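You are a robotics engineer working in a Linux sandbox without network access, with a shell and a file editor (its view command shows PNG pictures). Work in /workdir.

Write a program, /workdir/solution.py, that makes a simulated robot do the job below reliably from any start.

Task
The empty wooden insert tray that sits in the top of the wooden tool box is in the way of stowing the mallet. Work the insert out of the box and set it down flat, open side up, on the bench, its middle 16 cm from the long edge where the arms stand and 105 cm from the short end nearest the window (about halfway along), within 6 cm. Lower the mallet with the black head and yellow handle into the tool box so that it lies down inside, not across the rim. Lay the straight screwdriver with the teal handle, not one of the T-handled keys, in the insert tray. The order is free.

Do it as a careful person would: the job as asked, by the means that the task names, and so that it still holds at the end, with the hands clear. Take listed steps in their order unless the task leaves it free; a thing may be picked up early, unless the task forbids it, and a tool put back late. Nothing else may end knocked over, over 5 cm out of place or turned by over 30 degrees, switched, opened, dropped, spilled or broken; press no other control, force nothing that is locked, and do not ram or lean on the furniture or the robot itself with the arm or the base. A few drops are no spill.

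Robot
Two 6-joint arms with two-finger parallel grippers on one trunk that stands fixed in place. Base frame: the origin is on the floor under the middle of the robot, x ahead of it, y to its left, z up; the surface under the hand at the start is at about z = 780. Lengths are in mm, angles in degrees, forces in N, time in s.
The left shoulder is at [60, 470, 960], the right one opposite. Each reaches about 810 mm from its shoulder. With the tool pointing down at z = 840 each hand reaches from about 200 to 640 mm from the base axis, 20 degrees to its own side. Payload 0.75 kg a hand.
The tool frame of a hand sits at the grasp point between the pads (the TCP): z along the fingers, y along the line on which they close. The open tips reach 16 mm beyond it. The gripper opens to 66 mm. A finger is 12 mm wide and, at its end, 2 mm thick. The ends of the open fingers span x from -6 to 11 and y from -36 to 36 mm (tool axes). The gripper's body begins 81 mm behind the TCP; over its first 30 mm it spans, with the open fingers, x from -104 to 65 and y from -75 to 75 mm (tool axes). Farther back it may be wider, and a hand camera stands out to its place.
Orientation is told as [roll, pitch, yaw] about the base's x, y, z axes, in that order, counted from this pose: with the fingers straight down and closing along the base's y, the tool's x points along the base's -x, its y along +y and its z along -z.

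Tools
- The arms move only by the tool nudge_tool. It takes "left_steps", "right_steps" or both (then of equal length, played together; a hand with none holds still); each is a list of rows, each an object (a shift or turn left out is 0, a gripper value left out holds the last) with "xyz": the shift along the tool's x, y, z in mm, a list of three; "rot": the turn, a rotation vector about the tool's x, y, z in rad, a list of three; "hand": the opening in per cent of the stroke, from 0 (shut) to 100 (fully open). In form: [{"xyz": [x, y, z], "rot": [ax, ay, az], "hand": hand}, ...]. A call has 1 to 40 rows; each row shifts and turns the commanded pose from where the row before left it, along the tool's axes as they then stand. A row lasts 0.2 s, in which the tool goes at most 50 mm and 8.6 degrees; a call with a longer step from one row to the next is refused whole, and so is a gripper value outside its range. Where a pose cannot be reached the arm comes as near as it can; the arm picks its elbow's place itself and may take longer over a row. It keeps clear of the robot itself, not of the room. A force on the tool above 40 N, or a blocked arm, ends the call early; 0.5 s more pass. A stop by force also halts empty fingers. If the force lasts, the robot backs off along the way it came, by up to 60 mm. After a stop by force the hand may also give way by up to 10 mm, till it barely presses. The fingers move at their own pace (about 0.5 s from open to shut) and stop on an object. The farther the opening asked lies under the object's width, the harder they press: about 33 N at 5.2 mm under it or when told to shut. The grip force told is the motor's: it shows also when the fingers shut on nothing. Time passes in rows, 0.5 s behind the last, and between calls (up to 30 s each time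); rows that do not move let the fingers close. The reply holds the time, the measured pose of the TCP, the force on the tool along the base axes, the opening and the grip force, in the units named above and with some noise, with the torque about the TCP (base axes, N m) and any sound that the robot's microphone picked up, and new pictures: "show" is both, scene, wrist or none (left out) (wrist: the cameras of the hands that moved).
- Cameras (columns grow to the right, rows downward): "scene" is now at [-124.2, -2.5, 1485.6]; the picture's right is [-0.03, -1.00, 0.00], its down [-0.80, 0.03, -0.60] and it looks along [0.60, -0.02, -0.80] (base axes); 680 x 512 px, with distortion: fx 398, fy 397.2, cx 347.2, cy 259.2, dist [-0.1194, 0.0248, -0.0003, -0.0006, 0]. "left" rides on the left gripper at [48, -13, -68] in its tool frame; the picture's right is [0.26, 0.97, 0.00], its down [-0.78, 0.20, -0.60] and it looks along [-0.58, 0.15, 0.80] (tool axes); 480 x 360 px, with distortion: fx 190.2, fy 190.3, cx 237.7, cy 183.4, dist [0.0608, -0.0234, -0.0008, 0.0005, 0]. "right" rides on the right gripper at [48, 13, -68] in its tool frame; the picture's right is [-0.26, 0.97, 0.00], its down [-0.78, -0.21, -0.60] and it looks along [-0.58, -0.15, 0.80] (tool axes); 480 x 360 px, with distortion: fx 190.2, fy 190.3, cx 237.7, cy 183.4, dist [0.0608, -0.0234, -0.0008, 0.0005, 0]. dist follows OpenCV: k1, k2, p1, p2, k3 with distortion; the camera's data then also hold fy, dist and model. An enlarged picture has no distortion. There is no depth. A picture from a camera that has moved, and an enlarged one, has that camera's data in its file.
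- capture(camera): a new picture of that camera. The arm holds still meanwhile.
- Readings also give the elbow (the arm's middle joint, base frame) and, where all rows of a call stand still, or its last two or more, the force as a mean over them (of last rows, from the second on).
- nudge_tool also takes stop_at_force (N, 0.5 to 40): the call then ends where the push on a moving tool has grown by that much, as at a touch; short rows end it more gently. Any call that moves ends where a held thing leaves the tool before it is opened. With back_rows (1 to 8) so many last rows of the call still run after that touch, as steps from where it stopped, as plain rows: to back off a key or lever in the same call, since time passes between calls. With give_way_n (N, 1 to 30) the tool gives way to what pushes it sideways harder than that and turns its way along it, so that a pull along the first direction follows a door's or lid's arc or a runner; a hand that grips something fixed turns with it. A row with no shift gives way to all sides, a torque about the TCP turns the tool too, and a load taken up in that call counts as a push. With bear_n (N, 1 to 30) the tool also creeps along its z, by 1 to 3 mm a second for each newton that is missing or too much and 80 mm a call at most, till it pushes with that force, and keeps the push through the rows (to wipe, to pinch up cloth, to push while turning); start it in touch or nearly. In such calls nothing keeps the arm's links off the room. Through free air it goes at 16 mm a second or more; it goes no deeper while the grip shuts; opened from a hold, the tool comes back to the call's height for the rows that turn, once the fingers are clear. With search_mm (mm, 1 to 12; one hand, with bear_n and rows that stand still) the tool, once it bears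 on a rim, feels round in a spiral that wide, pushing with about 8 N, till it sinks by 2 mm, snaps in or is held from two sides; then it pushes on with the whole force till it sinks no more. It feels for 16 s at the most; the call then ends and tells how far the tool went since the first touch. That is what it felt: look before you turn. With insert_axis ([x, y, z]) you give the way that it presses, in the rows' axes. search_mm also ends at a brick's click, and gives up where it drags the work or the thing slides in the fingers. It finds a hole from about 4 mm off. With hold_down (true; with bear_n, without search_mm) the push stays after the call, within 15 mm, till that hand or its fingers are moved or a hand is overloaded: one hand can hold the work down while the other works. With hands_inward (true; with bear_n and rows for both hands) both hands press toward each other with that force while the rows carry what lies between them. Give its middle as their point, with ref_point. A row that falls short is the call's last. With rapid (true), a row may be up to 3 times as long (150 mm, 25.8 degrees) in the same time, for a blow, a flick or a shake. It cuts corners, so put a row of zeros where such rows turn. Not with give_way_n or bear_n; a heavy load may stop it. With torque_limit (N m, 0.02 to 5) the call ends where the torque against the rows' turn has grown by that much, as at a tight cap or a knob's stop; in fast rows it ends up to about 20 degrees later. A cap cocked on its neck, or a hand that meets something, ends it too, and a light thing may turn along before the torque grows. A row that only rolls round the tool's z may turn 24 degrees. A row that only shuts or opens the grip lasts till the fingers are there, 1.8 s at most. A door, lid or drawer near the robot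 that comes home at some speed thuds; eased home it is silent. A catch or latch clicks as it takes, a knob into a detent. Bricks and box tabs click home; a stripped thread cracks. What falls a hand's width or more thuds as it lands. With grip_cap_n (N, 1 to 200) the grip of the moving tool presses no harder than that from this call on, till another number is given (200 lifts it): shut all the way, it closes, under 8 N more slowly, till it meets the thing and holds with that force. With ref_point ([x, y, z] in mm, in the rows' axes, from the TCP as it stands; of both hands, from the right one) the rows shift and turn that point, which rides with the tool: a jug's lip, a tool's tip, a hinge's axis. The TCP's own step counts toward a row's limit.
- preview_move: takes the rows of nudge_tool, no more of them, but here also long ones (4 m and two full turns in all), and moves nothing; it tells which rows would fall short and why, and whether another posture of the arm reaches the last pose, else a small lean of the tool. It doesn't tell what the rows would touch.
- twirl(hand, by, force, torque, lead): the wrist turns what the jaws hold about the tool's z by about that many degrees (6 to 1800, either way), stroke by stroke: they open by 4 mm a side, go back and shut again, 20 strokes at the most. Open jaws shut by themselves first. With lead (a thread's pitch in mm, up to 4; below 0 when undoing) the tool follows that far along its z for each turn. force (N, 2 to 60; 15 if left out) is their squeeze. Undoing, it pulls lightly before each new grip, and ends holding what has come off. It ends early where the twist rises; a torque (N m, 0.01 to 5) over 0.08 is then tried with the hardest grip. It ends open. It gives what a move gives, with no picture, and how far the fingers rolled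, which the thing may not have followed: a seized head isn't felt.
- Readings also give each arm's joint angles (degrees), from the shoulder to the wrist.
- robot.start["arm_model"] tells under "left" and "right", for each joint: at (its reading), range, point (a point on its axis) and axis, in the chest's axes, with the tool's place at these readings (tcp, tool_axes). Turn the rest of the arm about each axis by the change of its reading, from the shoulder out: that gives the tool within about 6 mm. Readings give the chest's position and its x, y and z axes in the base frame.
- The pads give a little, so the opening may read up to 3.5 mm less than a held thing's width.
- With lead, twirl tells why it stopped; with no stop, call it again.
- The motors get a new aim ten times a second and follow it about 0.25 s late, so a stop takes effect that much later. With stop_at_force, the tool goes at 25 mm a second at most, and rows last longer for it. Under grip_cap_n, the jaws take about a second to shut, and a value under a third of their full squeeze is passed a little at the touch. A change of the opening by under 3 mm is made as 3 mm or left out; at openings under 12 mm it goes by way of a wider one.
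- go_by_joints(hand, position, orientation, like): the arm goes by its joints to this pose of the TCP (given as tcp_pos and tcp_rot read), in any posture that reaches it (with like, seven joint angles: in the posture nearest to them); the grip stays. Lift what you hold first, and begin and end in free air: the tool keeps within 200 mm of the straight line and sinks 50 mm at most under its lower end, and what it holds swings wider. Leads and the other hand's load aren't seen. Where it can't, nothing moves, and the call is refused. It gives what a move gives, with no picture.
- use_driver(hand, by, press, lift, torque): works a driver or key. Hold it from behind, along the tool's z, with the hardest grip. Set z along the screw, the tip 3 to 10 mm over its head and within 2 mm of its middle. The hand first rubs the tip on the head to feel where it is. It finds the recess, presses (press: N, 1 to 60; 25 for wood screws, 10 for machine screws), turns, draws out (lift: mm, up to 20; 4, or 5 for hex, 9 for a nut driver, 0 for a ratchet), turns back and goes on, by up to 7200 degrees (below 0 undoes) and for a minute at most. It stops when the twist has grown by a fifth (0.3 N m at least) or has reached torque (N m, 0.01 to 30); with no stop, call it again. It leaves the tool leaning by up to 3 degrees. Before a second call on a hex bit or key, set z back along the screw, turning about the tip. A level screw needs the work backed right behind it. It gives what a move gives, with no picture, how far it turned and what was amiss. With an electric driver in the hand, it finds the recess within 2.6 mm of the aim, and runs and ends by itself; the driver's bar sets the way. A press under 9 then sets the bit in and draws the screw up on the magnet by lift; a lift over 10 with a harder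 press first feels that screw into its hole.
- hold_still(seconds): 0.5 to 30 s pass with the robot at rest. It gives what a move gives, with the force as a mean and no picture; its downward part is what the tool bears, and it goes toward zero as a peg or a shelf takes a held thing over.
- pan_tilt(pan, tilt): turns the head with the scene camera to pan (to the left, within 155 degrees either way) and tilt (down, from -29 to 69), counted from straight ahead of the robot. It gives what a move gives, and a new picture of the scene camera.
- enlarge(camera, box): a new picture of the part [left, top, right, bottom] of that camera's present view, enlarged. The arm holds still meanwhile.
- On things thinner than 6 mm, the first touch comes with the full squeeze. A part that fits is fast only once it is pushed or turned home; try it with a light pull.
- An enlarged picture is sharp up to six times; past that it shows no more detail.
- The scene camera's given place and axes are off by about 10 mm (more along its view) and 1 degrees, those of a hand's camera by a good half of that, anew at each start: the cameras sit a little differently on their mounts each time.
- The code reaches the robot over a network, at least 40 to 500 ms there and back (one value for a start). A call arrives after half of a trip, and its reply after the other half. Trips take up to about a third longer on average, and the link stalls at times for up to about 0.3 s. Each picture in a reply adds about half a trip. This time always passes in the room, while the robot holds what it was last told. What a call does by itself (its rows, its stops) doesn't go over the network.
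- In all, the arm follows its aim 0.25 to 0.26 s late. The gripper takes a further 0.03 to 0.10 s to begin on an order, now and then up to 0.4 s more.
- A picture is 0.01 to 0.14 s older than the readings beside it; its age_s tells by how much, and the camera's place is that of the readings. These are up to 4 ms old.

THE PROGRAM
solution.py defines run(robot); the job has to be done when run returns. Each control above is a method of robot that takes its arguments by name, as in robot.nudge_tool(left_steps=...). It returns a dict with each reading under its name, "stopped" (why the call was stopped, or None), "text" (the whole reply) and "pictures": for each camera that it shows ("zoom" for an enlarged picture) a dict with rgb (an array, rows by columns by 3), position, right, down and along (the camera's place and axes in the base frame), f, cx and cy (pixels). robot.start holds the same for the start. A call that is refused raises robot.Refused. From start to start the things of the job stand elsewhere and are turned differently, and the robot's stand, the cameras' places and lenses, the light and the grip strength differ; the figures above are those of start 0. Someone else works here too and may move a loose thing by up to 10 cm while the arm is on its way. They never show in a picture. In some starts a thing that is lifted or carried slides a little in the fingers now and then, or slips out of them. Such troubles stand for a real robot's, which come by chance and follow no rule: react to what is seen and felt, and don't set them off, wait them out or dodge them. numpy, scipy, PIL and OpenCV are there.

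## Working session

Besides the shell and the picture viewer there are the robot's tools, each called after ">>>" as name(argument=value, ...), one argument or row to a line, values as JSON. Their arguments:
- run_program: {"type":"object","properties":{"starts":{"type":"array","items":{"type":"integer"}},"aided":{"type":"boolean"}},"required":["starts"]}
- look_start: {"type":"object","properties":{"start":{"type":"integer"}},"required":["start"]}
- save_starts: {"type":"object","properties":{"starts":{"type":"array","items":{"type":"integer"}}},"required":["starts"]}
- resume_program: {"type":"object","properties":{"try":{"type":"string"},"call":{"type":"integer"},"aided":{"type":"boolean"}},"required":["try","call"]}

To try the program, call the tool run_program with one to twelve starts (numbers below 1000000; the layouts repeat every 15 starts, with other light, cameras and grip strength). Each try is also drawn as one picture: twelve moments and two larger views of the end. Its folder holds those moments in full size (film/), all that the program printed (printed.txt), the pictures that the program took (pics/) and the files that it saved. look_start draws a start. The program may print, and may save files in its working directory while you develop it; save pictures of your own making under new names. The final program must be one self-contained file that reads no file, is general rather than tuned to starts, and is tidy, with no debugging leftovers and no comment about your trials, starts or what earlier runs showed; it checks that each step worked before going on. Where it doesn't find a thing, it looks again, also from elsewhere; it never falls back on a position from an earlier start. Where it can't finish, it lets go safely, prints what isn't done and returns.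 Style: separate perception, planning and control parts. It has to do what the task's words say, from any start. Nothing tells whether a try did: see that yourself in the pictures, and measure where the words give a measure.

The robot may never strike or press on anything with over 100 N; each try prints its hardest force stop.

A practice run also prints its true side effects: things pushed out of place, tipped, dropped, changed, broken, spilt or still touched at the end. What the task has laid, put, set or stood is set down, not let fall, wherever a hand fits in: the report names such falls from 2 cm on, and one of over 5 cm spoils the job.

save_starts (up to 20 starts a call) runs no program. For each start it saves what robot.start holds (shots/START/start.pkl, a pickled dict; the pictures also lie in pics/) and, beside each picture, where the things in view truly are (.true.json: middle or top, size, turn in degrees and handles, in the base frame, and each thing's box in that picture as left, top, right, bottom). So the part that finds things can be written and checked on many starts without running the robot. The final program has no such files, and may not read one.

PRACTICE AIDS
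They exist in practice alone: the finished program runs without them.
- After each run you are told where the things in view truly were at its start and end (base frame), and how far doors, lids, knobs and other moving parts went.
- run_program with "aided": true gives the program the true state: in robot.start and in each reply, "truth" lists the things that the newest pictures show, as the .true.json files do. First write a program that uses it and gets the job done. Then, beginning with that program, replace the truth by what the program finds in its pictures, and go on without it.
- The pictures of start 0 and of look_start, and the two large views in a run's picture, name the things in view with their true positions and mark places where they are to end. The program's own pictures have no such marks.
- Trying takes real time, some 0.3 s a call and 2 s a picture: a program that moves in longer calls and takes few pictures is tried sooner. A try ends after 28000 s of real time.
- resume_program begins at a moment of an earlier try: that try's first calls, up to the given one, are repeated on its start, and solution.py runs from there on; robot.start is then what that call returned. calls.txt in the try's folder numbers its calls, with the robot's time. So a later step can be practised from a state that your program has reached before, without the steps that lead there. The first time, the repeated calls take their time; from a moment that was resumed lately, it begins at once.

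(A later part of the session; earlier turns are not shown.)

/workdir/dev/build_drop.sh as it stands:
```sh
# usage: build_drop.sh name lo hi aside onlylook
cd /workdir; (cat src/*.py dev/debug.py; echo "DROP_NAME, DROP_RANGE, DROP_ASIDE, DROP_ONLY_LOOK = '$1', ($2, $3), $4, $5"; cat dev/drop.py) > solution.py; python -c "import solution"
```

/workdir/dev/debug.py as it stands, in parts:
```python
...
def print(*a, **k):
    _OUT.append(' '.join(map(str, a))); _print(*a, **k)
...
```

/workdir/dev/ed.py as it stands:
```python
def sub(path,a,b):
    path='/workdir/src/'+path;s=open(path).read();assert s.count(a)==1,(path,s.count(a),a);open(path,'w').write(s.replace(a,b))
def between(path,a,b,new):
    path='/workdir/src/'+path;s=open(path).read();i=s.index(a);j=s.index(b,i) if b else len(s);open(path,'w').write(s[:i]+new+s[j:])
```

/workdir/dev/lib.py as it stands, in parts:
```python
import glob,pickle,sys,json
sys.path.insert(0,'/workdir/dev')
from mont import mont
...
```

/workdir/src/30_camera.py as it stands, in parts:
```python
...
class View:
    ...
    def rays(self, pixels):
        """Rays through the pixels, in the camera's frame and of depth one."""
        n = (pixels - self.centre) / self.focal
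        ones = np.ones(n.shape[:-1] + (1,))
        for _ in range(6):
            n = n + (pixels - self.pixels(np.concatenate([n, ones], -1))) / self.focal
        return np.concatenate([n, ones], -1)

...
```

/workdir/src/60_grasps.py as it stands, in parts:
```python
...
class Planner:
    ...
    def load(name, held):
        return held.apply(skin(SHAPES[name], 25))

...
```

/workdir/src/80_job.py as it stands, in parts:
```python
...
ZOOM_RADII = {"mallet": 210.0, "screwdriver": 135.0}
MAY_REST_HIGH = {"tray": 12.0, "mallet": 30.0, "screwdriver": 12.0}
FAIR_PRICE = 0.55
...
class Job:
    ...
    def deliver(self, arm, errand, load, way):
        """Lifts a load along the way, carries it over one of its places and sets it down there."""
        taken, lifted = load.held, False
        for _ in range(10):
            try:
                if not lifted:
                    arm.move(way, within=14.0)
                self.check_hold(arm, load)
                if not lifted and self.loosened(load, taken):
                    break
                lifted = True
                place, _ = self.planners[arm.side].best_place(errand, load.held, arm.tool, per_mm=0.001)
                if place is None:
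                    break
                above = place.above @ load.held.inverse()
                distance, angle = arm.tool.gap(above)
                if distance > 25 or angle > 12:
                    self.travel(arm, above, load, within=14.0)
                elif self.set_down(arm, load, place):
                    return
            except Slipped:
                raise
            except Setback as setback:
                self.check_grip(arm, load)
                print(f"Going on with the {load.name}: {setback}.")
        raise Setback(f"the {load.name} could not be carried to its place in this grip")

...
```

View /workdir/view/a.png

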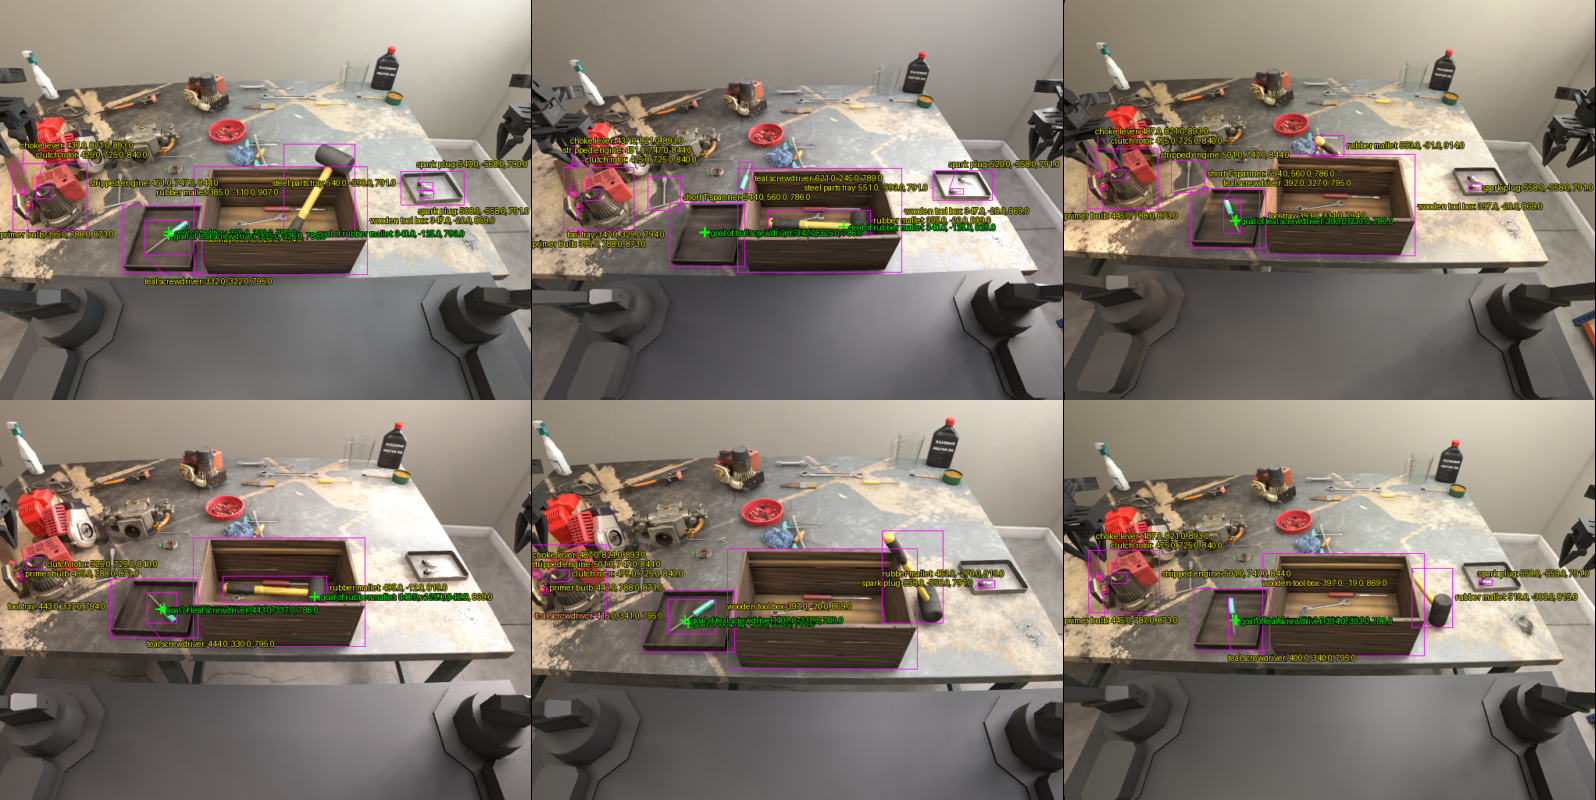

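```bash
cd /workdir && sed -n '/^\[81\]/,/^\[118\]/p' runs/028_start180/dbg.txt | grep -v "hand l" | cut -c1-200; python - <<'EOF'
import pickle,numpy as np
L=pickle.load(open('runs/028_start180/log.pkl','rb'))['log']
for i in range(90,108):
    r=L[i][2];t=[x for x in r.get('truth',[]) or [] if x['name'] in('tool tray','teal screwdriver') and 'centre' in x]
    if 'time' in r: print('  ',i+1,r.get('left_tcp_pos'),r.get('left_force'),r['left_joint angles'],[(x['centre'],x['yaw'],x['tilt']) for x in t if 'teal' in x['name']])
EOF
```

```text
[81] locate screwdriver True [486. 283.9 789. ] 89.6 ERR [-5.2 -7.6 0. ] 0.6 truetilt 0
[81] pick l screwdriver_pick 0.53 [488. 286.9 800. ] x90 t10>-0 (4s)
[83] move1 l [498.4 286.8 859.1] x90 t10>-0 off [-3.6 -2.2 -1.5] 1.4 lead [ 3. -1.7 1.7] F [-16. 8. 0.] w 65.6
[84] locate screwdriver True [495.9 289.9 789. ] 89.8 ERR [ 4.7 -1.6 0. ] 0.8 truetilt 0
[86] move1 l [504.1 292.9 835.5] x90 t10>-0 off [-2.5 -1.4 0.4] 0.5 lead [3.6 0.8 2.1] F [-15. 7. 2.] w 35.6
[88] feel -0.1 l [497.9 292.9 800. ] x90 t10>-0 off [-0.6 -0.1 -0. ] 0.4 lead [-1.1 2.7 -1. ] F [ 3. -1. 5.] w 35.6
[89] touch [497.5 292.8 799.7] F [ 0. 1. 10.]
[90] jaws 0 -> 16.0 F [ 5. -2. 9.] grip 33.4 dz 2.2
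[91] move1 l [497.9 292.9 846. ] x90 t10>-0 off [ 0.6 -0.4 -8.3] 0.4 lead [ 7.6 -0.9 26.8] F [-0. 0. -9.] w 16.4
[92] locate tray True [328.9 320.3 780. ] -0.4 ERR [-4.1 -4.7 0. ] -0.4 truetilt 0
[93] held screwdriver [1.6 0.1 9.7] d [-0.1 -0.1 -1.6] hand [ 1.5 -8.4 9.2 -0. -0.2 -1.1] tilt 0.4 ERR [-4.6 2. -0.7] 0.3 truetilt 13
[93] route screwdriver [[499, 292, 838], [499, 292, 880], [428, 292, 880], [357, 291, 880], [357, 291, 845]]
[94] move4 l [357.2 291.5 844.7] x136 t10>47 off [-0.8 2.1 11.5] 0.3 lead [-0.8 1.1 -0.5] F [ 2. -0. 6.] w 13.8
[95] locate tray True [330.2 320.3 780. ] -0.0 ERR [-2.8 -4.7 0. ] -0.0 truetilt 0
[96] held screwdriver [-0.5 0.2 6.7] d [-0.2 -0.6 1.3] hand [-0.4 -9.4 12.2 -0. -0.3 -1.5] tilt 0.5 ERR [-6.5 -5.6 4.4] 1.5 truetilt 10
[97] move1 l [360.1 290.1 841.7] x135 t10>49 off [ 2.2 -0.1 2.4] 0.4 lead [ 4.1 -2.6 2.9] F [-10. 7. 3.] w 13.8
[99] STOP row 7 (left hand): changed li
[102] feel 13.1 l [360.1 290.1 801.7] x135 t10>49 off [ 0.7 -1. 13.8] 0.5 lead [ 0. -0.2 -0.1] F [-6. 3. 0.] w 13.6
[103] move1 l [360.1 290.1 841.7] x135 t10>49 off [ 2.9 -2.1 -1. ] 0.8 lead [ 5.7 -2.7 12.2] F [ 0. -0. -11.] w 13.6
[104] locate tray True [330.4 320.3 780. ] -0.1 ERR [-2.6 -4.7 0. ] -0.1 truetilt 0
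[105] held screwdriver [-0.7 0.2 3.8] d [-0.2 -0.4 -0.3] hand [ -2.8 -10. 12.7 0. -0.8 0.2] tilt 1.1 ERR [-6.1 -7.5 5.6] 0.1 truetilt 8
[106] move1 l [360.4 289.9 838.8] x135 t10>51 off [-1.7 0.4 0.5] 0.6 lead [0.4 0.5 6.1] F [11. -7. -6.] w 13.6
[108] STOP row 7 (left hand): changed li
[111] feel 15.7 l [360.4 289.9 798.8] x135 t10>51 off [ 0.7 -0.6 16.5] 0.6 lead [0.1 0.8 0.3] F [-0. -0. 0.] w 13.6
[112] move1 l [360.4 289.9 838.8] x135 t10>51 off [ 2.3 -1. -0.1] 0.4 lead [ 6. -2.5 11.3] F [ -2. -0. -11.] w 13.6
[113] locate tray True [330.5 320.3 780. ] -0.2 ERR [-2.5 -4.7 0. ] -0.2 truetilt 0
[114] held screwdriver [-0.8 0.1 3.1] d [-0.1 0.5 -0.1] hand [ -2.8 -12.7 11.6 -0. -0.4 0.4] tilt 0.9 ERR [-7.3 -9.3 8.1] -0.0 truetilt 7
[115] move1 l [360.6 289.9 838.1] x136 t11>49 off [ 0.5 1. -0.1] 0.6 lead [ 1.2 -1.6 7.7] F [10. -4. -9.] w 13.6
[117] STOP row 7 (left hand): changed li
[120] feel 16.4 l [360.6 289.9 798.1] x136 t11>49 off [ 0.9 0.5 16.9] 0.5 lead [ 0.2 -0.7 0.3] F [-3. 2. 0.] w 13.6
[121] move1 l [360.6 289.9 838.1] x136 t11>49 off [ 4.7 -2.2 1.2] 0.5 lead [ 5.1 -3.6 10.7] F [ -1. 1. -11.] w 13.6
[122] locate tray True [330.6 320.3 780. ] -0.2 ERR [-2.4 -4.7 0. ] -0.2 truetilt 0
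[123] held screwdriver [-0.8 0. 3. ] d [-0.1 0.5 0.1] hand [-0. -0. -0. -0. -0. -0.] tilt 1.0 ERR [ 0.8 3.3 17.8] 0.1 truetilt 8
[124] move1 l [360.8 289.9 838. ] x135 t11>46 off [-2. 0. -0.4] 0.4 lead [ 0.1 -0. 5. ] F [10. -6. -6.] w 13.6
[126] STOP row 7 (left hand): changed li
[129] feel 16.7 l [360.8 289.9 798. ] x135 t11>46 off [ 0.8 -1.2 17.5] 0.6 lead [0.7 0.1 0.3] F [-3. 1. -1.] w 13.6
[130] move1 l [360.8 289.9 838. ] x135 t11>46 off [ 3.4 -0.7 -0.5] 0.3 lead [ 6. -3.8 12. ] F [ -1. 0. -11.] w 13.2
[131] locate tray True [330.6 320.4 780. ] -0.2 ERR [-2.4 -4.6 0. ] -0.2 truetilt 0
[132] held screwdriver [-0.8 -0. 3.1] d [-0.1 0.6 0.1] hand [-2.8 -9.9 14.1 -0. -0.5 0.7] tilt 1.3 ERR [-5.8 -8.1 5.9] -0.7 truetilt 8
[133] move1 l [360.8 290.1 838.1] x135 t11>43 off [ 1.7 -1.1 1.6] 0.3 lead [ 1.9 -1.6 8.3] F [ 9. -5. -8.] w 13.2
[135] STOP row 7 (left hand): changed li
[138] feel 17.4 l [360.8 290.1 798.1] x135 t11>43 off [ 0.4 -0.9 18. ] 0.5 lead [0. 0.5 0. ] F [-2. 1. -2.] w 13.2
[139] move1 l [360.8 290.1 838.1] x135 t11>43 off [ 0.8 -0. -1.2] 0.2 lead [ 5.6 -2.9 11.2] F [ -1. 1. -11.] w 13.2
[140] locate tray True [330.7 320.2 780. ] -0.1 ERR [-2.3 -4.8 0. ] -0.1 truetilt 0
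[141] held screwdriver [-0.9 -0.1 3.5] d [-0. 0.5 0.1] hand [ 0. 0. 0. -0. 0. 0.] tilt 0.5 ERR [ 1. 2.7 17.9] 0.1 truetilt 7
[142] move1 l [361. 289.9 838.5] x135 t11>40 off [0.8 0.4 1. ] 0.3 lead [ 4. -2.9 7.2] F [-4. 4. -8.] w 13.2
[144] STOP row 8 (left hand): changed li
[147] feel 17.2 l [361. 289.9 798.5] x135 t11>40 off [ 1.8 -1.1 17.6] 1.1 lead [-2. 1.6 0.3] F [ 3. -1. -0.] w 13.2
[148] move1 l [361. 289.9 838.5] x135 t11>40 off [-2.3 0.8 -0.7] 0.6 lead [ 5.5 -2. 10.4] F [ -1. 0. -11.] w 13.2
[149] locate tray True [330.9 320.3 780. ] -0.2 ERR [-2.1 -4.7 0. ] -0.2 truetilt 0
[150] held screwdriver [-0.9 0. 4. ] d [-0. 0.8 0.1] hand [-3.6 -7.9 15.7 -0. 0.3 0.3] tilt 0.1 ERR [-4.7 -7.8 2.6] -0.7 truetilt 7
[151] move1 l [361.1 289.9 839. ] x135 t11>36 off [-0.1 0.4 2.1] 0.1 lead [ 2.8 -0.9 -0.2] F [-11. 5. -1.] w 13.2
[153] STOP row 7 (left hand): changed li
[156] feel 16.6 l [361.1 289.9 799. ] x135 t11>36 off [ 3.6 -1.2 17.4] 1.0 lead [-4.7 3. -0.1] F [13. -7. 1.] w 13.2
[157] move1 l [361.1 289.9 839. ] x135 t11>36 off [-7. 4.6 -3.2] 1.4 lead [ 4.7 -2.9 11. ] F [ 1. 0. -10.] w 13.2
[158] locate tray True [331. 320.4 780. ] -0.2 ERR [-3. -4.6 0. ] -0.2 truetilt 0
[159] held screwdriver [-1. -0. 4.1] d [-0. 0.6 0.1] hand [ -2.4 -13.2 11.6 -0. -0.3 0.7] tilt 0.4 ERR [-8.1 -9.7 7. ] -1.0 truetilt 7
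[160] move1 l [361.3 289.9 839.1] x135 t11>33 off [-1. 0.8 1. ] 0.2 lead [ 3.3 -2.7 2.1] F [-9. 5. -2.] w 13.2
[162] STOP row 7 (left hand): changed li
[165] feel 16.5 l [361.3 289.9 799.1] x135 t11>33 off [ 0. -1.2 17.2] 0.4 lead [-1.5 1. -0.2] F [ 5. -4. -1.] w 13.2
[166] STOP row 2 (left hand): the held thing left the tool; the commanded pose is now the measured one
[168] move1 l [360.3 289.9 898.8] x135 t11>32 off [-0.1 -0.2 -4.6] 0.3 lead [ 3.6 -1.7 10.8] F [ 0. 0. -10.] w 38.0
Trying again: the screwdriver has slipped out.
[169] move1 l [ 299.7 520.1 1149.8] x180 t0>-180 off [1.8 0.6 0.2] 0.9 lead [-1. -0.4 7.6] F [ 1. 1. -8.] w 38.0
[170] locate tray True [330.8 319.9 780. ] -0.1 ERR [-3.2 -5.1 0. ] -0.1 truetilt 0
[171] locate screwdriver True [354.4 282.5 795. ] 135.4 ERR [-3.6 -5.5 0. ] 0.4 truetilt 0
[171] pick l screwdriver_pick 0.06 [340.9 295.8 803. ] x135 t0>-180
[173] move1 l [340.9 295.8 863. ] x135 t0>-180 off [-0.2 -0.4 3.5] 1.1 lead [ 2. -3.7 -4.6] F [-9. 7. 2.] w 66.0
[174] locate screwdriver True [366.7 280. 795. ] 136.1 ERR [ 8.7 -7.9 0. ] 1.1 truetilt 0
[176] move1 l [353. 293.2 839. ] x136 t0>-180 off [-2. -0.6 -1.5] 0.6 lead [ 1.7 -0.8 -3.1] F [-11. 5. 3.] w 46.0
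[178] feel 2.3 l [353. 293.2 803. ] x136 t0>-180 off [-2.2 1. 2.1] 0.6 lead [-3.2 2.8 -8.6] F [-1. -0. 15.] w 46.0
[179] touch [350.8 294.2 805.1] F [ 2. -2. 16.]
[180] jaws 0 -> 16.0 F [-1. -1. 12.] grip 32.6 dz 0.1
[181] move1 l [353. 293.2 849. ] x136 t0>-180 off [ 1.5 0.5 -6. ] 0.7 lead [ 4.7 -2.9 9.5] F [ -1. -1. -11.] w 16.0
[182] locate tray True [332.2 321.1 780. ] 0.5 ERR [-2.8 -4.9 0. ] 0.5 truetilt 0
[183] held screwdriver [16. 1.1 8.6] d [ 0. 0.1 -0.7] hand [-3.5 3.2 3.9 -0. -0.6 -2.5] tilt 1.9 ERR [ 5.3 -0.2 -12. ] 1.3 truetilt 0
[184] move1 l [349.9 302.1 843.6] x136 t0>-72 off [-2.2 0.8 -1.4] 0.9 lead [0.4 0.4 5.4] F [12. -9. -5.] w 16.0
[186] feel -5.6 l [349.9 302.1 803.6] x136 t0>-72 off [ 1.1 -0.1 -5.6] 0.2 lead [-3.4 2.1 -7.2] F [ 2. -0. 7.] w 16.0
[188] move1 l [349.9 302.1 843.6] x136 t0>-72 off [ 3.1 -0.4 -4.3] 0.3 lead [ 2.9 -3.7 8.9] F [ -0. 0. -10.] w 38.0
[189] locate screwdriver True [356.4 297.6 795. ] 136.7 ERR [-7.2 4.1 0. ] -1.3 truetilt 0
[190] move2 l [ 299.7 520.1 1149.8] x180 t0>-180 off [-2.1 0.1 2.7] 0.9 lead [ 3.2 -0.4 0.6] F [ -9. -2. -11.] w 38.0
[191] locate tray True [332.3 321.1 780. ] -0.1 ERR [-2.7 -4.9 0. ] -0.1 truetilt 0
[192] locate screwdriver True [359.4 287.5 795. ] 138.1 ERR [-4.2 -6.1 0. ] 0.1 truetilt 0
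[193] locate tray True [332.3 321.1 780. ] -0.0 ERR [-2.7 -4.9 0. ] -0.0 truetilt 0
[194] locate screwdriver True [358.1 288.7 795. ] 138.1 ERR [-5.5 -4.9 0. ] 0.1 truetilt 0
[194] viewpoint l 67
[194] viewpoint r 130
[196] move2 r [ 536. -194.9 980. ] x-12 t20>-150 off [-0.4 2.1 -6.1] 1.5 lead [4.9 3.5 3.4] F [-18. -10. -5.] w 66.0
[197] byhand mallet False [-9.3 -5.4 4.7] [ 3.5 -0.6 -3.2] [ 554. -194.4 809. ] 142.5 ERRmid [ 65.7 -5.1 -98. ] 3.5 truetilt 38
[197] viewpoint l 86
[197] viewpoint r 70
[198] move2 r [ 299.7 -519.9 1149.8] x180 t0>-180 off [ 3.8 -3. -0.7] 0.8 lead [-2.1 4.1 15.6] F [ 2. 0. -7.] w 66.0
[200] move2 l [536. 195.1 980. ] x12 t20>150 off [-1.8 -1.6 -4.7] 1.3 lead [ 3.6 -1.8 -3.3] F [-17. 10. -4.] w 66.0
[201] byhand mallet False [-4.7 -1.2 -7. ] [ 0.4 -2. -0.9] [ 554. -194.4 809. ] 142.5 ERRmid [ 65.7 -5.1 -98. ] 3.5 truetilt 38
[201] viewpoint l 39
[201] viewpoint r 55
[202] move2 l [ 299.7 520.1 1149.8] x180 t0>-180 off [ 2.1 2.8 -0.7] 0.9 lead [-4.2 -3.2 2.7] F [12. 2. 9.] w 66.0
[204] move1 r [ 591. -327.5 980. ] x-27 t20>-165 off [-1.1 -1.2 -6.1] 1.5 lead [3.2 6. 6.9] F [-19. -6. -4.] w 66.0
[205] hand r [-6. -5.2 4. ] [ 3.9 -2.3 -1.7]
[205] byhand mallet False [-6. -5.2 4. ] [ 3.9 -2.3 -1.7] [ 554. -194.4 809. ] 142.5 ERRmid [ 65.7 -5.1 -98. ] 3.5 truetilt 38
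[205] viewpoint l 39
[205] viewpoint r 42
[207] move1 r [ 342.5 -187.1 1060. ] x-135 t0>-180 off [3.9 2.5 4.5] 1.2 lead [-3.2 2. 16.5] F [ 6. 6. -4.] w 66.0
[208] hand r [-0.3 -0.5 -0.1] [ 3. -0.6 -1. ]
[208] byhand mallet False [-0.3 -0.5 -0.1] [ 3. -0.6 -1. ] [ 554. -194.4 809. ] 142.5 ERRmid [ 65.7 -5.1 -98. ] 3.5 truetilt 38
[208] viewpoint l 52
[208] viewpoint r 52
[209] move1 r [ 299.7 -519.9 1149.8] x180 t0>-180 off [-3.1 -1.8 -2.3] 1.0 lead [ 2. 2.9 11.4] F [-5. 0. -9.] w 66.0
[211] move1 l [334.7 -6.2 980. ] x-178 t20>120 off [ 1.2 0.5 -1. ] 1.8 lead [ 1.1 -4.9 -1.7] F [-10. 19. -6.] w 66.0
[212] byhand mallet False [ -4.2 -1. -11.2] [ 0.4 -0.4 -1.8] [ 554. -194.4 809. ] 142.5 ERRmid [ 65.7 -5.1 -98. ] 3.5 truetilt 38
[212] viewpoint l 45
[212] viewpoint r 50
[213] move1 l [ 299.7 520.1 1149.8] x180 t0>-180 off [-1.9 -2.1 6.2] 1.8 lead [ 3.7 0.8 -0.4] F [ -9. -4. -12.] w 66.0
[215] move1 r [ 399.1 -130.5 1060. ] x163 t20>-135 off [1.9 1.6 0.9] 1.2 lead [1. 5.8 2.4] F [-11. -13. -5.] w 66.0
[216] hand r [-3.5 -2. -0.4] [ 3.3 -0.5 -1.1]
[216] byhand mallet False [-3.5 -2. -0.4] [ 3.3 -0.5 -1.1] [ 554. -194.4 809. ] 142.5 ERRmid [ 65.7 -5.1 -98. ] 3.5 truetilt 38
[217] move1 r [ 299.7 -519.9 1149.8] x180 t0>-180 off [-1.4 -0.1 -3.3] 1.3 lead [ 0.3 2.8 12.6] F [-1. 0. -7.] w 66.0
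[218] locate tray True [332.3 321.1 780. ] -0.0 ERR [-2.7 -4.9 0. ] -0.0 truetilt 0
[219] locate screwdriver True [358.3 288.5 795. ] 138.1 ERR [-5.2 -5.1 0. ] 0.1 truetilt 0
[219] viewpoint l 50
[219] viewpoint r 181
[221] move2 r [ 536. -194.9 980. ] x-12 t20>-150 off [ 0.3 -0.7 -2.1] 1.7 lead [1.8 5.9 3.7] F [-16. -11. -4.] w 66.0
[222] byhand mallet False [-3.5 -2. -0.4] [ 3.3 -0.5 -1.1]
[222] viewpoint l 81
[222] viewpoint r 70
[223] move2 r [ 299.7 -519.9 1149.8] x180 t0>-180 off [ 1.8 -1.5 0.2] 1.2 lead [-2.5 4.9 14.5] F [ 3. 1. -6.] w 66.0
[225] move2 l [536. 195.1 980. ] x12 t20>150 off [-0.1 -2.7 -4.8] 1.2 lead [ 2.7 -1. -4. ] F [-18. 9. -6.] w 66.0
[226] byhand mallet False [ 0.1 -3.2 -14.5] [ 0.1 -0.3 -1.3]
[226] viewpoint l 44
[226] viewpoint r 55
[227] move2 l [ 299.7 520.1 1149.8] x180 t0>-180 off [ 0.5 3.2 -1.4] 0.9 lead [-3.7 -2.8 3.1] F [12. 3. 8.] w 66.0
[229] move1 r [ 342.5 -187.1 1060. ] x-135 t20>-135 off [ 0. -0.5 1.8] 1.2 lead [2. 8.1 2.8] F [ -9. -10. -5.] w 66.0
[230] hand r [-0.4 -1.4 -1. ] [ 3.2 -1. -1.8]
[230] byhand mallet False [-0.4 -1.4 -1. ] [ 3.2 -1. -1.8]
[230] viewpoint l 74
[230] viewpoint r 72
[231] move1 r [ 299.7 -519.9 1149.8] x180 t0>-180 off [-2.3 3. -3.1] 1.2 lead [4.4 1.2 8.2] F [ -9. 1. -11.] w 66.0
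[233] move1 l [334.7 -6.2 980. ] x120 t20>120 off [ 3.2 1.4 -1.9] 2.0 lead [-0.8 -6.3 -0.7] F [-9. 16. -4.] w 66.0
[234] byhand mallet False [ 1.6 -1.7 -15.5] [ 0.1 -0.6 -1. ]
[234] viewpoint l 46
[234] viewpoint r 61
[235] move1 l [ 299.7 520.1 1149.8] x180 t0>-180 off [-3.9 -1.6 5.8] 1.9 lead [ 4.1 -0.4 0.3] F [ -9. -4. -11.] w 66.0
[237] move2 r [ 536. -194.9 980. ] x-12 t20>-150 off [ 2.3 -1.8 -4. ] 1.9 lead [1.4 6.7 3.8] F [-15. -10. -2.] w 66.0
[238] hand r [-2. -2.7 0.1] [ 3.9 -1.2 -0.9]
[238] byhand mallet False [-2. -2.7 0.1] [ 3.9 -1.2 -0.9]
[238] viewpoint l 46
[238] viewpoint r 49
[240] move2 r [ 342.5 -187.1 1060. ] x-135 t0>-180 off [ 1.5 1.7 -1. ] 1.2 lead [-4.8 0.1 13.2] F [14. 13. 5.] w 66.0
[241] hand r [ 0.9 -0.7 -0.3] [ 3.2 -0.4 -1.2]
[241] byhand mallet False [ 0.9 -0.7 -0.3] [ 3.2 -0.4 -1.2]
[242] move1 r [ 299.7 -519.9 1149.8] x180 t0>-180 off [-1.9 -0.8 3.1] 1.7 lead [1.9 2.6 9. ] F [-7. 2. -9.] w 66.0
Not done: the mallet does not lie in the tool box.
   91 [495.9, 293.3, 835.5] [-0.2, 0.3, -9.4] [22.0, 36.9, 0.0, 78.9, 0.3, 72.0, -66.9] [([494.0, 333.0, 821.0], 89.0, 13)]
   92 [496.0, 293.3, 836.2] [-0.2, -0.6, -8.6] [22.0, 36.9, 0.0, 78.9, 0.3, 72.1, -66.9] [([494.0, 333.0, 822.0], 89.0, 13)]
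   94 [353.9, 294.7, 853.9] [2.2, -0.2, 6.0] [27.3, 10.4, 0.0, 119.4, 7.9, 51.1, -20.4] [([325.0, 321.0, 835.0], 136.0, 10)]
   95 [353.3, 294.9, 852.2] [-0.5, 0.2, 4.8] [27.3, 10.6, 0.0, 119.4, 7.9, 51.0, -20.4] [([324.0, 321.0, 833.0], 136.0, 10)]
   97 [359.8, 291.1, 841.8] [-10.5, 6.7, 3.0] [27.3, 12.8, 0.0, 118.7, 8.2, 49.0, -21.5] [([331.0, 317.0, 822.0], 135.0, 10)]
   98 [359.0, 290.5, 832.7] [2.4, 0.0, 5.9] [27.5, 14.0, 0.0, 119.2, 8.4, 47.4, -21.6] [([330.0, 317.0, 813.0], 135.0, 10)]
   99 [358.3, 290.0, 813.1] [3.8, -1.9, 2.1] [27.6, 16.5, 0.0, 120.3, 9.0, 43.5, -22.6] [([330.0, 317.0, 795.0], 135.0, 9)]
   100 [358.6, 289.9, 812.8] [-2.7, 1.9, 20.5] [27.5, 16.6, 0.0, 120.3, 9.3, 43.4, -22.9] [([330.0, 317.0, 795.0], 135.0, 10)]
   101 [360.1, 288.9, 812.4] [-6.1, 3.2, 34.4] [27.4, 16.6, 0.0, 120.4, 9.6, 42.7, -23.2] [([332.0, 315.0, 795.0], 135.0, 9)]
   102 [358.3, 290.2, 813.2] [-5.5, 3.2, 0.1] [27.5, 16.6, 0.0, 120.3, 9.0, 43.6, -22.4] [([330.0, 317.0, 795.0], 135.0, 8)]
   103 [360.5, 289.1, 838.4] [0.0, -0.3, -11.2] [27.5, 13.3, 0.0, 118.8, 8.3, 48.1, -22.2] [([333.0, 316.0, 820.0], 134.0, 8)]
   104 [360.6, 289.0, 838.9] [0.0, -0.6, -10.7] [27.5, 13.2, 0.0, 118.7, 8.3, 48.2, -22.2] [([333.0, 316.0, 820.0], 134.0, 8)]
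   106 [356.1, 291.4, 837.1] [11.0, -7.2, -6.4] [27.3, 13.2, 0.0, 119.4, 8.9, 48.5, -22.1] [([328.0, 318.0, 819.0], 135.0, 9)]
   107 [356.5, 291.3, 833.5] [-1.6, 0.6, 3.9] [27.2, 13.6, 0.0, 119.7, 9.2, 47.6, -22.2] [([328.0, 318.0, 815.0], 135.0, 9)]
   108 [358.6, 291.2, 813.4] [2.3, -0.8, 3.0] [27.2, 16.4, 0.0, 120.6, 9.6, 43.2, -22.9] [([330.0, 318.0, 795.0], 135.0, 8)]
```

```bash
cd /workdir && grep -n "left the" runs/028_start189/dbg.txt | cut -c1-80; grep "route mallet" runs/028_start189/dbg.txt | head -2; cat > /tmp/e.py <<'EOF'
import sys; sys.path.insert(0,'/workdir/dev')
from ed import *
sub('80_job.py','"screwdriver": 12.0}','"screwdriver": 20.0}')
sub('80_job.py','        for _ in range(10):\n            try:\n                if not lifted:','        for _ in range(6):\n            try:\n                if not lifted:')
EOF
python /tmp/e.py; sh dev/build_drop.sh mallet 0.15 0.42 3.0 False && echo ok
```

```text
64:[82] STOP row 36 (right hand): the held thing left the tool; the commanded po
[81] route mallet [[566, -420, 846], [566, -420, 1038], [478, -260, 1038], [390, -100, 1038], [390, -100, 1028]]
ok
```

>>> run_program(
  starts=[195,198,201,202,204],
  aided=true,
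)

```text
start 195: the program ran to its end; ended at 214 s after 120 calls; force stops 0; side effects: none; picture: runs/029_start195/film.png
truly, at the start (base frame, mm): tool tray middle [340.0, 69.0, 942.0], turned -90.0 degrees; stone workbench top [800.0, 340.0, 780.0], turned -90.0 degrees; rubber mallet middle [480.0, -365.0, 809.0], turned 20.0 degrees; wooden tool box middle [347.0, -20.0, 869.0], turned -90.0 degrees; teal screwdriver middle [492.0, 334.0, 789.0], turned 89.0 degrees; tool tray top [340.0, 69.0, 934.0], turned -90.0 degrees; adjustable spanner middle [259.0, -85.0, 798.0], turned -89.0 degrees; long T-handle hex key middle [324.0, 50.0, 795.0], turned -96.0 degrees; 13 mm spanner middle [394.0, 34.0, 794.0], turned -78.0 degrees; long red screwdriver middle [435.0, -78.0, 800.0], turned -91.0 degrees
truly, at the end (base frame, mm): tool tray middle [319.0, 324.0, 794.0], turned -89.0 degrees; stone workbench top [800.0, 340.0, 780.0], turned -90.0 degrees; rubber mallet middle [346.0, -20.0, 826.0], turned -92.0 degrees; wooden tool box middle [347.0, -20.0, 869.0], turned -90.0 degrees; teal screwdriver middle [492.0, 334.0, 789.0], turned 89.0 degrees; tool tray top [319.0, 324.0, 786.0], turned -89.0 degrees; clutch rotor middle [425.0, 725.0, 840.0], turned to -0.0 degrees (shut 0.0, open 360.0); primer bulb middle [395.0, 788.0, 873.0], slid to -0.0 (shut 0.0, open 6.0); stripped engine middle [451.0, 747.0, 844.0], turned -90.0 degrees; spark plug middle [508.0, -558.0, 791.0], turned -78.0 degrees; choke lever middle [437.0, 821.0, 893.0], turned to 0.0 degrees (shut 0.0, open 60.0); short T-spanner middle [544.0, 560.0, 786.0], turned 18.0 degrees; spark plug middle [547.0, -568.0, 790.0], turned -107.0 degrees; steel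 parts tray middle [540.0, -590.0, 791.0], turned -86.0 degrees
truly, parts that move: clutch rotor turns from 0 (shut) to 360 (open) degrees: -0 at the start, -0 to -0 on the way, -0 at the end; primer bulb slides from 0 (shut) to 6 (open) mm: -0 at the start, -0 to -0 on the way, -0 at the end; choke lever turns from 0 (shut) to 60 (open) degrees: 0 at the start, 0 to 0 on the way, 0 at the end; clutch drum turns from 0 (shut) to 360 (open) degrees: 0 at the start, 0 to 0 on the way, 0 at the end
DROP at share 0.24 aside 1.3: [253.3, -299.9, 193.7] [-0.3, 6.2, -158.4]
Trying again: the mallet has slipped out.
Not done: practice ended early.

start 198: the program ran to its end; ended at 498 s after 233 calls; force stops 1, the hardest at 40 N; side effects: mallet was dropped, not set down; picture: runs/029_start198/film.png
truly, at the start (base frame, mm): tool tray middle [340.0, 69.0, 942.0], turned -90.0 degrees; stone workbench top [800.0, 340.0, 780.0], turned -90.0 degrees; rubber mallet middle [561.0, -301.0, 809.0], turned -177.0 degrees; wooden tool box middle [347.0, -20.0, 869.0], turned -90.0 degrees; teal screwdriver middle [621.0, 245.0, 789.0], turned -6.0 degrees; tool tray top [340.0, 69.0, 934.0], turned -90.0 degrees; adjustable spanner middle [259.0, -85.0, 798.0], turned -89.0 degrees; long T-handle hex key middle [324.0, 50.0, 795.0], turned -96.0 degrees; long red screwdriver middle [435.0, -78.0, 800.0], turned -91.0 degrees; 13 mm spanner middle [394.0, 34.0, 794.0], turned -78.0 degrees
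truly, at the end (base frame, mm): tool tray middle [339.0, 325.0, 794.0], turned -90.0 degrees; stone workbench top [800.0, 340.0, 780.0], turned -90.0 degrees; rubber mallet middle [467.0, -323.0, 815.0], turned -167.0 degrees; wooden tool box middle [347.0, -20.0, 869.0], turned -90.0 degrees; teal screwdriver middle [339.0, 319.0, 795.0], turned 45.0 degrees; tool tray top [339.0, 325.0, 786.0], turned -90.0 degrees; spark plug middle [508.0, -558.0, 791.0], turned -78.0 degrees; clutch rotor middle [425.0, 725.0, 840.0], turned to -0.0 degrees (shut 0.0, open 360.0); stripped engine middle [451.0, 747.0, 844.0], turned -90.0 degrees; spark plug middle [547.0, -568.0, 790.0], turned -107.0 degrees; steel parts tray middle [540.0, -590.0, 791.0], turned -86.0 degrees; short T-spanner middle [544.0, 560.0, 786.0], turned 18.0 degrees
truly, parts that move: clutch rotor turns from 0 (shut) to 360 (open) degrees: -0 at the start, -0 to -0 on the way, -0 at the end; primer bulb slides from 0 (shut) to 6 (open) mm: -0 at the start, -0 to -0 on the way, -0 at the end; choke lever turns from 0 (shut) to 60 (open) degrees: 0 at the start, 0 to 0 on the way, 0 at the end; clutch drum turns from 0 (shut) to 360 (open) degrees: 0 at the start, 0 to 0 on the way, 0 at the end; clutch rotor turns from 0 (shut) to 360 (open) degrees: -0 at the start, -0 to -0 on the way, -0 at the end; clutch rotor turns from 0 (shut) to 360 (open) degrees: 0 at the start, 0 to 0 on the way, 0 at the end
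DROP at share 0.36 aside -1.7: [20.3, -335.0, 213.1] [-0.1, 3.3, 17.5]
Trying again: the mallet has slipped out.
Trying again: the fingers missed the mallet.
Trying again: the mallet is not where it was.
Trying again: the mallet is not where it was.
Trying again: the fingers missed the mallet.
Trying again: the mallet is not where it was.
Not done: the mallet does not lie in the tool box.

start 201: the program ran to its end; ended at 303 s after 148 calls; force stops 0; side effects: none; picture: runs/029_start201/film.png
truly, at the start (base frame, mm): tool tray middle [390.0, 69.0, 942.0], turned -90.0 degrees; stone workbench top [850.0, 340.0, 780.0], turned -90.0 degrees; rubber mallet middle [516.0, -342.0, 809.0], turned 15.0 degrees; wooden tool box middle [397.0, -20.0, 869.0], turned -90.0 degrees; teal screwdriver middle [618.0, 233.0, 789.0], turned -147.0 degrees; tool tray top [390.0, 69.0, 934.0], turned -90.0 degrees; adjustable spanner middle [309.0, -85.0, 798.0], turned -89.0 degrees; 13 mm spanner middle [444.0, 34.0, 794.0], turned -78.0 degrees; long red screwdriver middle [485.0, -78.0, 800.0], turned -91.0 degrees
truly, at the end (base frame, mm): tool tray middle [391.0, 332.0, 794.0], turned -90.0 degrees; stone workbench top [850.0, 340.0, 780.0], turned -90.0 degrees; rubber mallet middle [400.0, -17.0, 826.0], turned -92.0 degrees; wooden tool box middle [397.0, -20.0, 869.0], turned -90.0 degrees; teal screwdriver middle [618.0, 233.0, 789.0], turned -147.0 degrees; tool tray top [391.0, 332.0, 786.0], turned -90.0 degrees; clutch rotor middle [475.0, 725.0, 840.0], turned to -0.0 degrees (shut 0.0, open 360.0); primer bulb middle [445.0, 788.0, 873.0], slid to -0.0 (shut 0.0, open 6.0); stripped engine middle [501.0, 747.0, 844.0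], turned -90.0 degrees; choke lever middle [487.0, 821.0, 893.0], turned to 0.0 degrees (shut 0.0, open 60.0); spark plug middle [558.0, -558.0, 791.0], turned -78.0 degrees
truly, parts that move: clutch rotor turns from 0 (shut) to 360 (open) degrees: -0 at the start, -0 to -0 on the way, -0 at the end; primer bulb slides from 0 (shut) to 6 (open) mm: -0 at the start, -0 to -0 on the way, -0 at the end; choke lever turns from 0 (shut) to 60 (open) degrees: 0 at the start, 0 to 0 on the way, 0 at the end; clutch drum turns from 0 (shut) to 360 (open) degrees: 0 at the start, 0 to 0 on the way, 0 at the end; clutch rotor turns from 0 (shut) to 360 (open) degrees: -0 at the start, -0 to -0 on the way, -0 at the end; clutch rotor turns from 0 (shut) to 360 (open) degrees: 0 at the start, 0 to 0 on the way, 0 at the end
Trying again: the mallet has moved.
DROP at share 0.26 aside -1.9: [130.1, -318.3, 176.0] [1.3, 1.4, -169.3]
Trying again: the mallet has slipped out.
Not done: practice ended early.

start 202: the program ran to its end; ended at 215 s after 119 calls; force stops 0; side effects: none; picture: runs/029_start202/film.png
truly, at the start (base frame, mm): tool tray middle [440.0, 69.0, 942.0], turned -90.0 degrees; stone workbench top [900.0, 340.0, 780.0], turned -90.0 degrees; rubber mallet middle [570.0, -310.0, 809.0], turned -177.0 degrees; wooden tool box middle [447.0, -20.0, 869.0], turned -90.0 degrees; teal screwdriver middle [636.0, 349.0, 789.0], turned 68.0 degrees; tool tray top [440.0, 69.0, 934.0], turned -90.0 degrees; adjustable spanner middle [359.0, -85.0, 798.0], turned -89.0 degrees; long T-handle hex key middle [424.0, 50.0, 795.0], turned -96.0 degrees; 13 mm spanner middle [494.0, 34.0, 794.0], turned -78.0 degrees
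truly, at the end (base frame, mm): tool tray middle [447.0, 330.0, 794.0], turned -1.0 degrees; stone workbench top [900.0, 340.0, 780.0], turned -90.0 degrees; rubber mallet middle [440.0, -19.0, 826.0], turned -87.0 degrees; wooden tool box middle [447.0, -20.0, 869.0], turned -90.0 degrees; teal screwdriver middle [636.0, 349.0, 789.0], turned 68.0 degrees; tool tray top [447.0, 330.0, 786.0], turned -1.0 degrees; primer bulb middle [495.0, 788.0, 873.0], slid to -0.0 (shut 0.0, open 6.0); clutch rotor middle [525.0, 725.0, 840.0], turned to -0.0 degrees (shut 0.0, open 360.0)
truly, parts that move: primer bulb slides from 0 (shut) to 6 (open) mm: -0 at the start, -0 to -0 on the way, -0 at the end; clutch rotor turns from 0 (shut) to 360 (open) degrees: -0 at the start, -0 to -0 on the way, -0 at the end
DROP at share 0.15 aside -1.4: [-13.2, -302.5, 133.1] [0.7, 2.9, 4.2]
Trying again: the mallet has slipped out.
Not done: practice ended early.

start 204: the program ran to its end; ended at 255 s after 140 calls; force stops 0; side effects: none; picture: runs/029_start204/film.png
truly, at the start (base frame, mm): tool tray middle [390.0, 69.0, 942.0], turned -90.0 degrees; stone workbench top [850.0, 340.0, 780.0], turned -90.0 degrees; rubber mallet middle [618.0, -320.0, 809.0], turned -170.0 degrees; wooden tool box middle [397.0, -20.0, 869.0], turned -90.0 degrees; teal screwdriver middle [681.0, 241.0, 789.0], turned -148.0 degrees; tool tray top [390.0, 69.0, 934.0], turned -90.0 degrees; adjustable spanner middle [309.0, -85.0, 798.0], turned -89.0 degrees; long T-handle hex key middle [374.0, 50.0, 795.0], turned -96.0 degrees; 13 mm spanner middle [444.0, 34.0, 794.0], turned -78.0 degrees; long red screwdriver middle [485.0, -78.0, 800.0], turned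 -91.0 degrees
truly, at the end (base frame, mm): tool tray middle [400.0, 334.0, 794.0], turned -89.0 degrees; stone workbench top [850.0, 340.0, 780.0], turned -90.0 degrees; rubber mallet middle [394.0, -20.0, 826.0], turned -90.0 degrees; wooden tool box middle [397.0, -20.0, 869.0], turned -90.0 degrees; teal screwdriver middle [681.0, 241.0, 789.0], turned -148.0 degrees; tool tray top [400.0, 334.0, 786.0], turned -89.0 degrees; clutch rotor middle [475.0, 725.0, 840.0], turned to -0.0 degrees (shut 0.0, open 360.0); primer bulb middle [445.0, 788.0, 873.0], slid to -0.0 (shut 0.0, open 6.0); stripped engine middle [501.0, 747.0, 844.0], turned -90.0 degrees; spark plug middle [558.0, -558.0, 791.0], turned -78.0 degrees; choke lever middle [487.0, 821.0, 893.0], turned to 0.0 degrees (shut 0.0, open 60.0)
truly, parts that move: clutch rotor turns from 0 (shut) to 360 (open) degrees: -0 at the start, -0 to -0 on the way, -0 at the end; primer bulb slides from 0 (shut) to 6 (open) mm: -0 at the start, -0 to -0 on the way, -0 at the end; choke lever turns from 0 (shut) to 60 (open) degrees: 0 at the start, 0 to 0 on the way, 0 at the end; clutch drum turns from 0 (shut) to 360 (open) degrees: 0 at the start, 0 to 0 on the way, 0 at the end; clutch rotor turns from 0 (shut) to 360 (open) degrees: -0 at the start, -0 to -0 on the way, -0 at the end; clutch rotor turns from 0 (shut) to 360 (open) degrees: 0 at the start, 0 to 0 on the way, 0 at the end
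DROP at share 0.25 aside 4.8: [96.3, -325.3, 185.6] [0.7, 2.4, 11.3]
Trying again: the mallet has slipped out.
Trying again: the mallet could not be carried to its place in this grip.
Not done: practice ended early.
```

```bash
cd /workdir && wc -l src/*.py && ls runs | tail -30 && cat dev/build.sh
```

```text
    19 src/00_head.py
   188 src/10_geometry.py
   127 src/20_things.py
   118 src/25_robot_shape.py
   248 src/30_camera.py
   186 src/32_cases.py
   182 src/34_tools.py
   235 src/36_observer.py
   168 src/50_kinematics.py
   372 src/60_grasps.py
   145 src/70_control.py
   396 src/80_job.py
  2384 total
024_start143
024_start144
024_start145
024_start146
025_start150
025_start151
025_start152
025_start154
025_start158
026_start165
026_start166
026_start167
026_start168
026_start169
026_start170
027_start171
027_start172
027_start173
027_start174
028_start180
028_start183
028_start186
028_start187
028_start189
028_start190
029_start195
029_start198
029_start201
029_start202
029_start204
cd /workdir; if [ "$1" = final ]; then cat src/*.py > solution.py; else cat src/*.py dev/debug.py > solution.py; fi; python -c "import solution"
```

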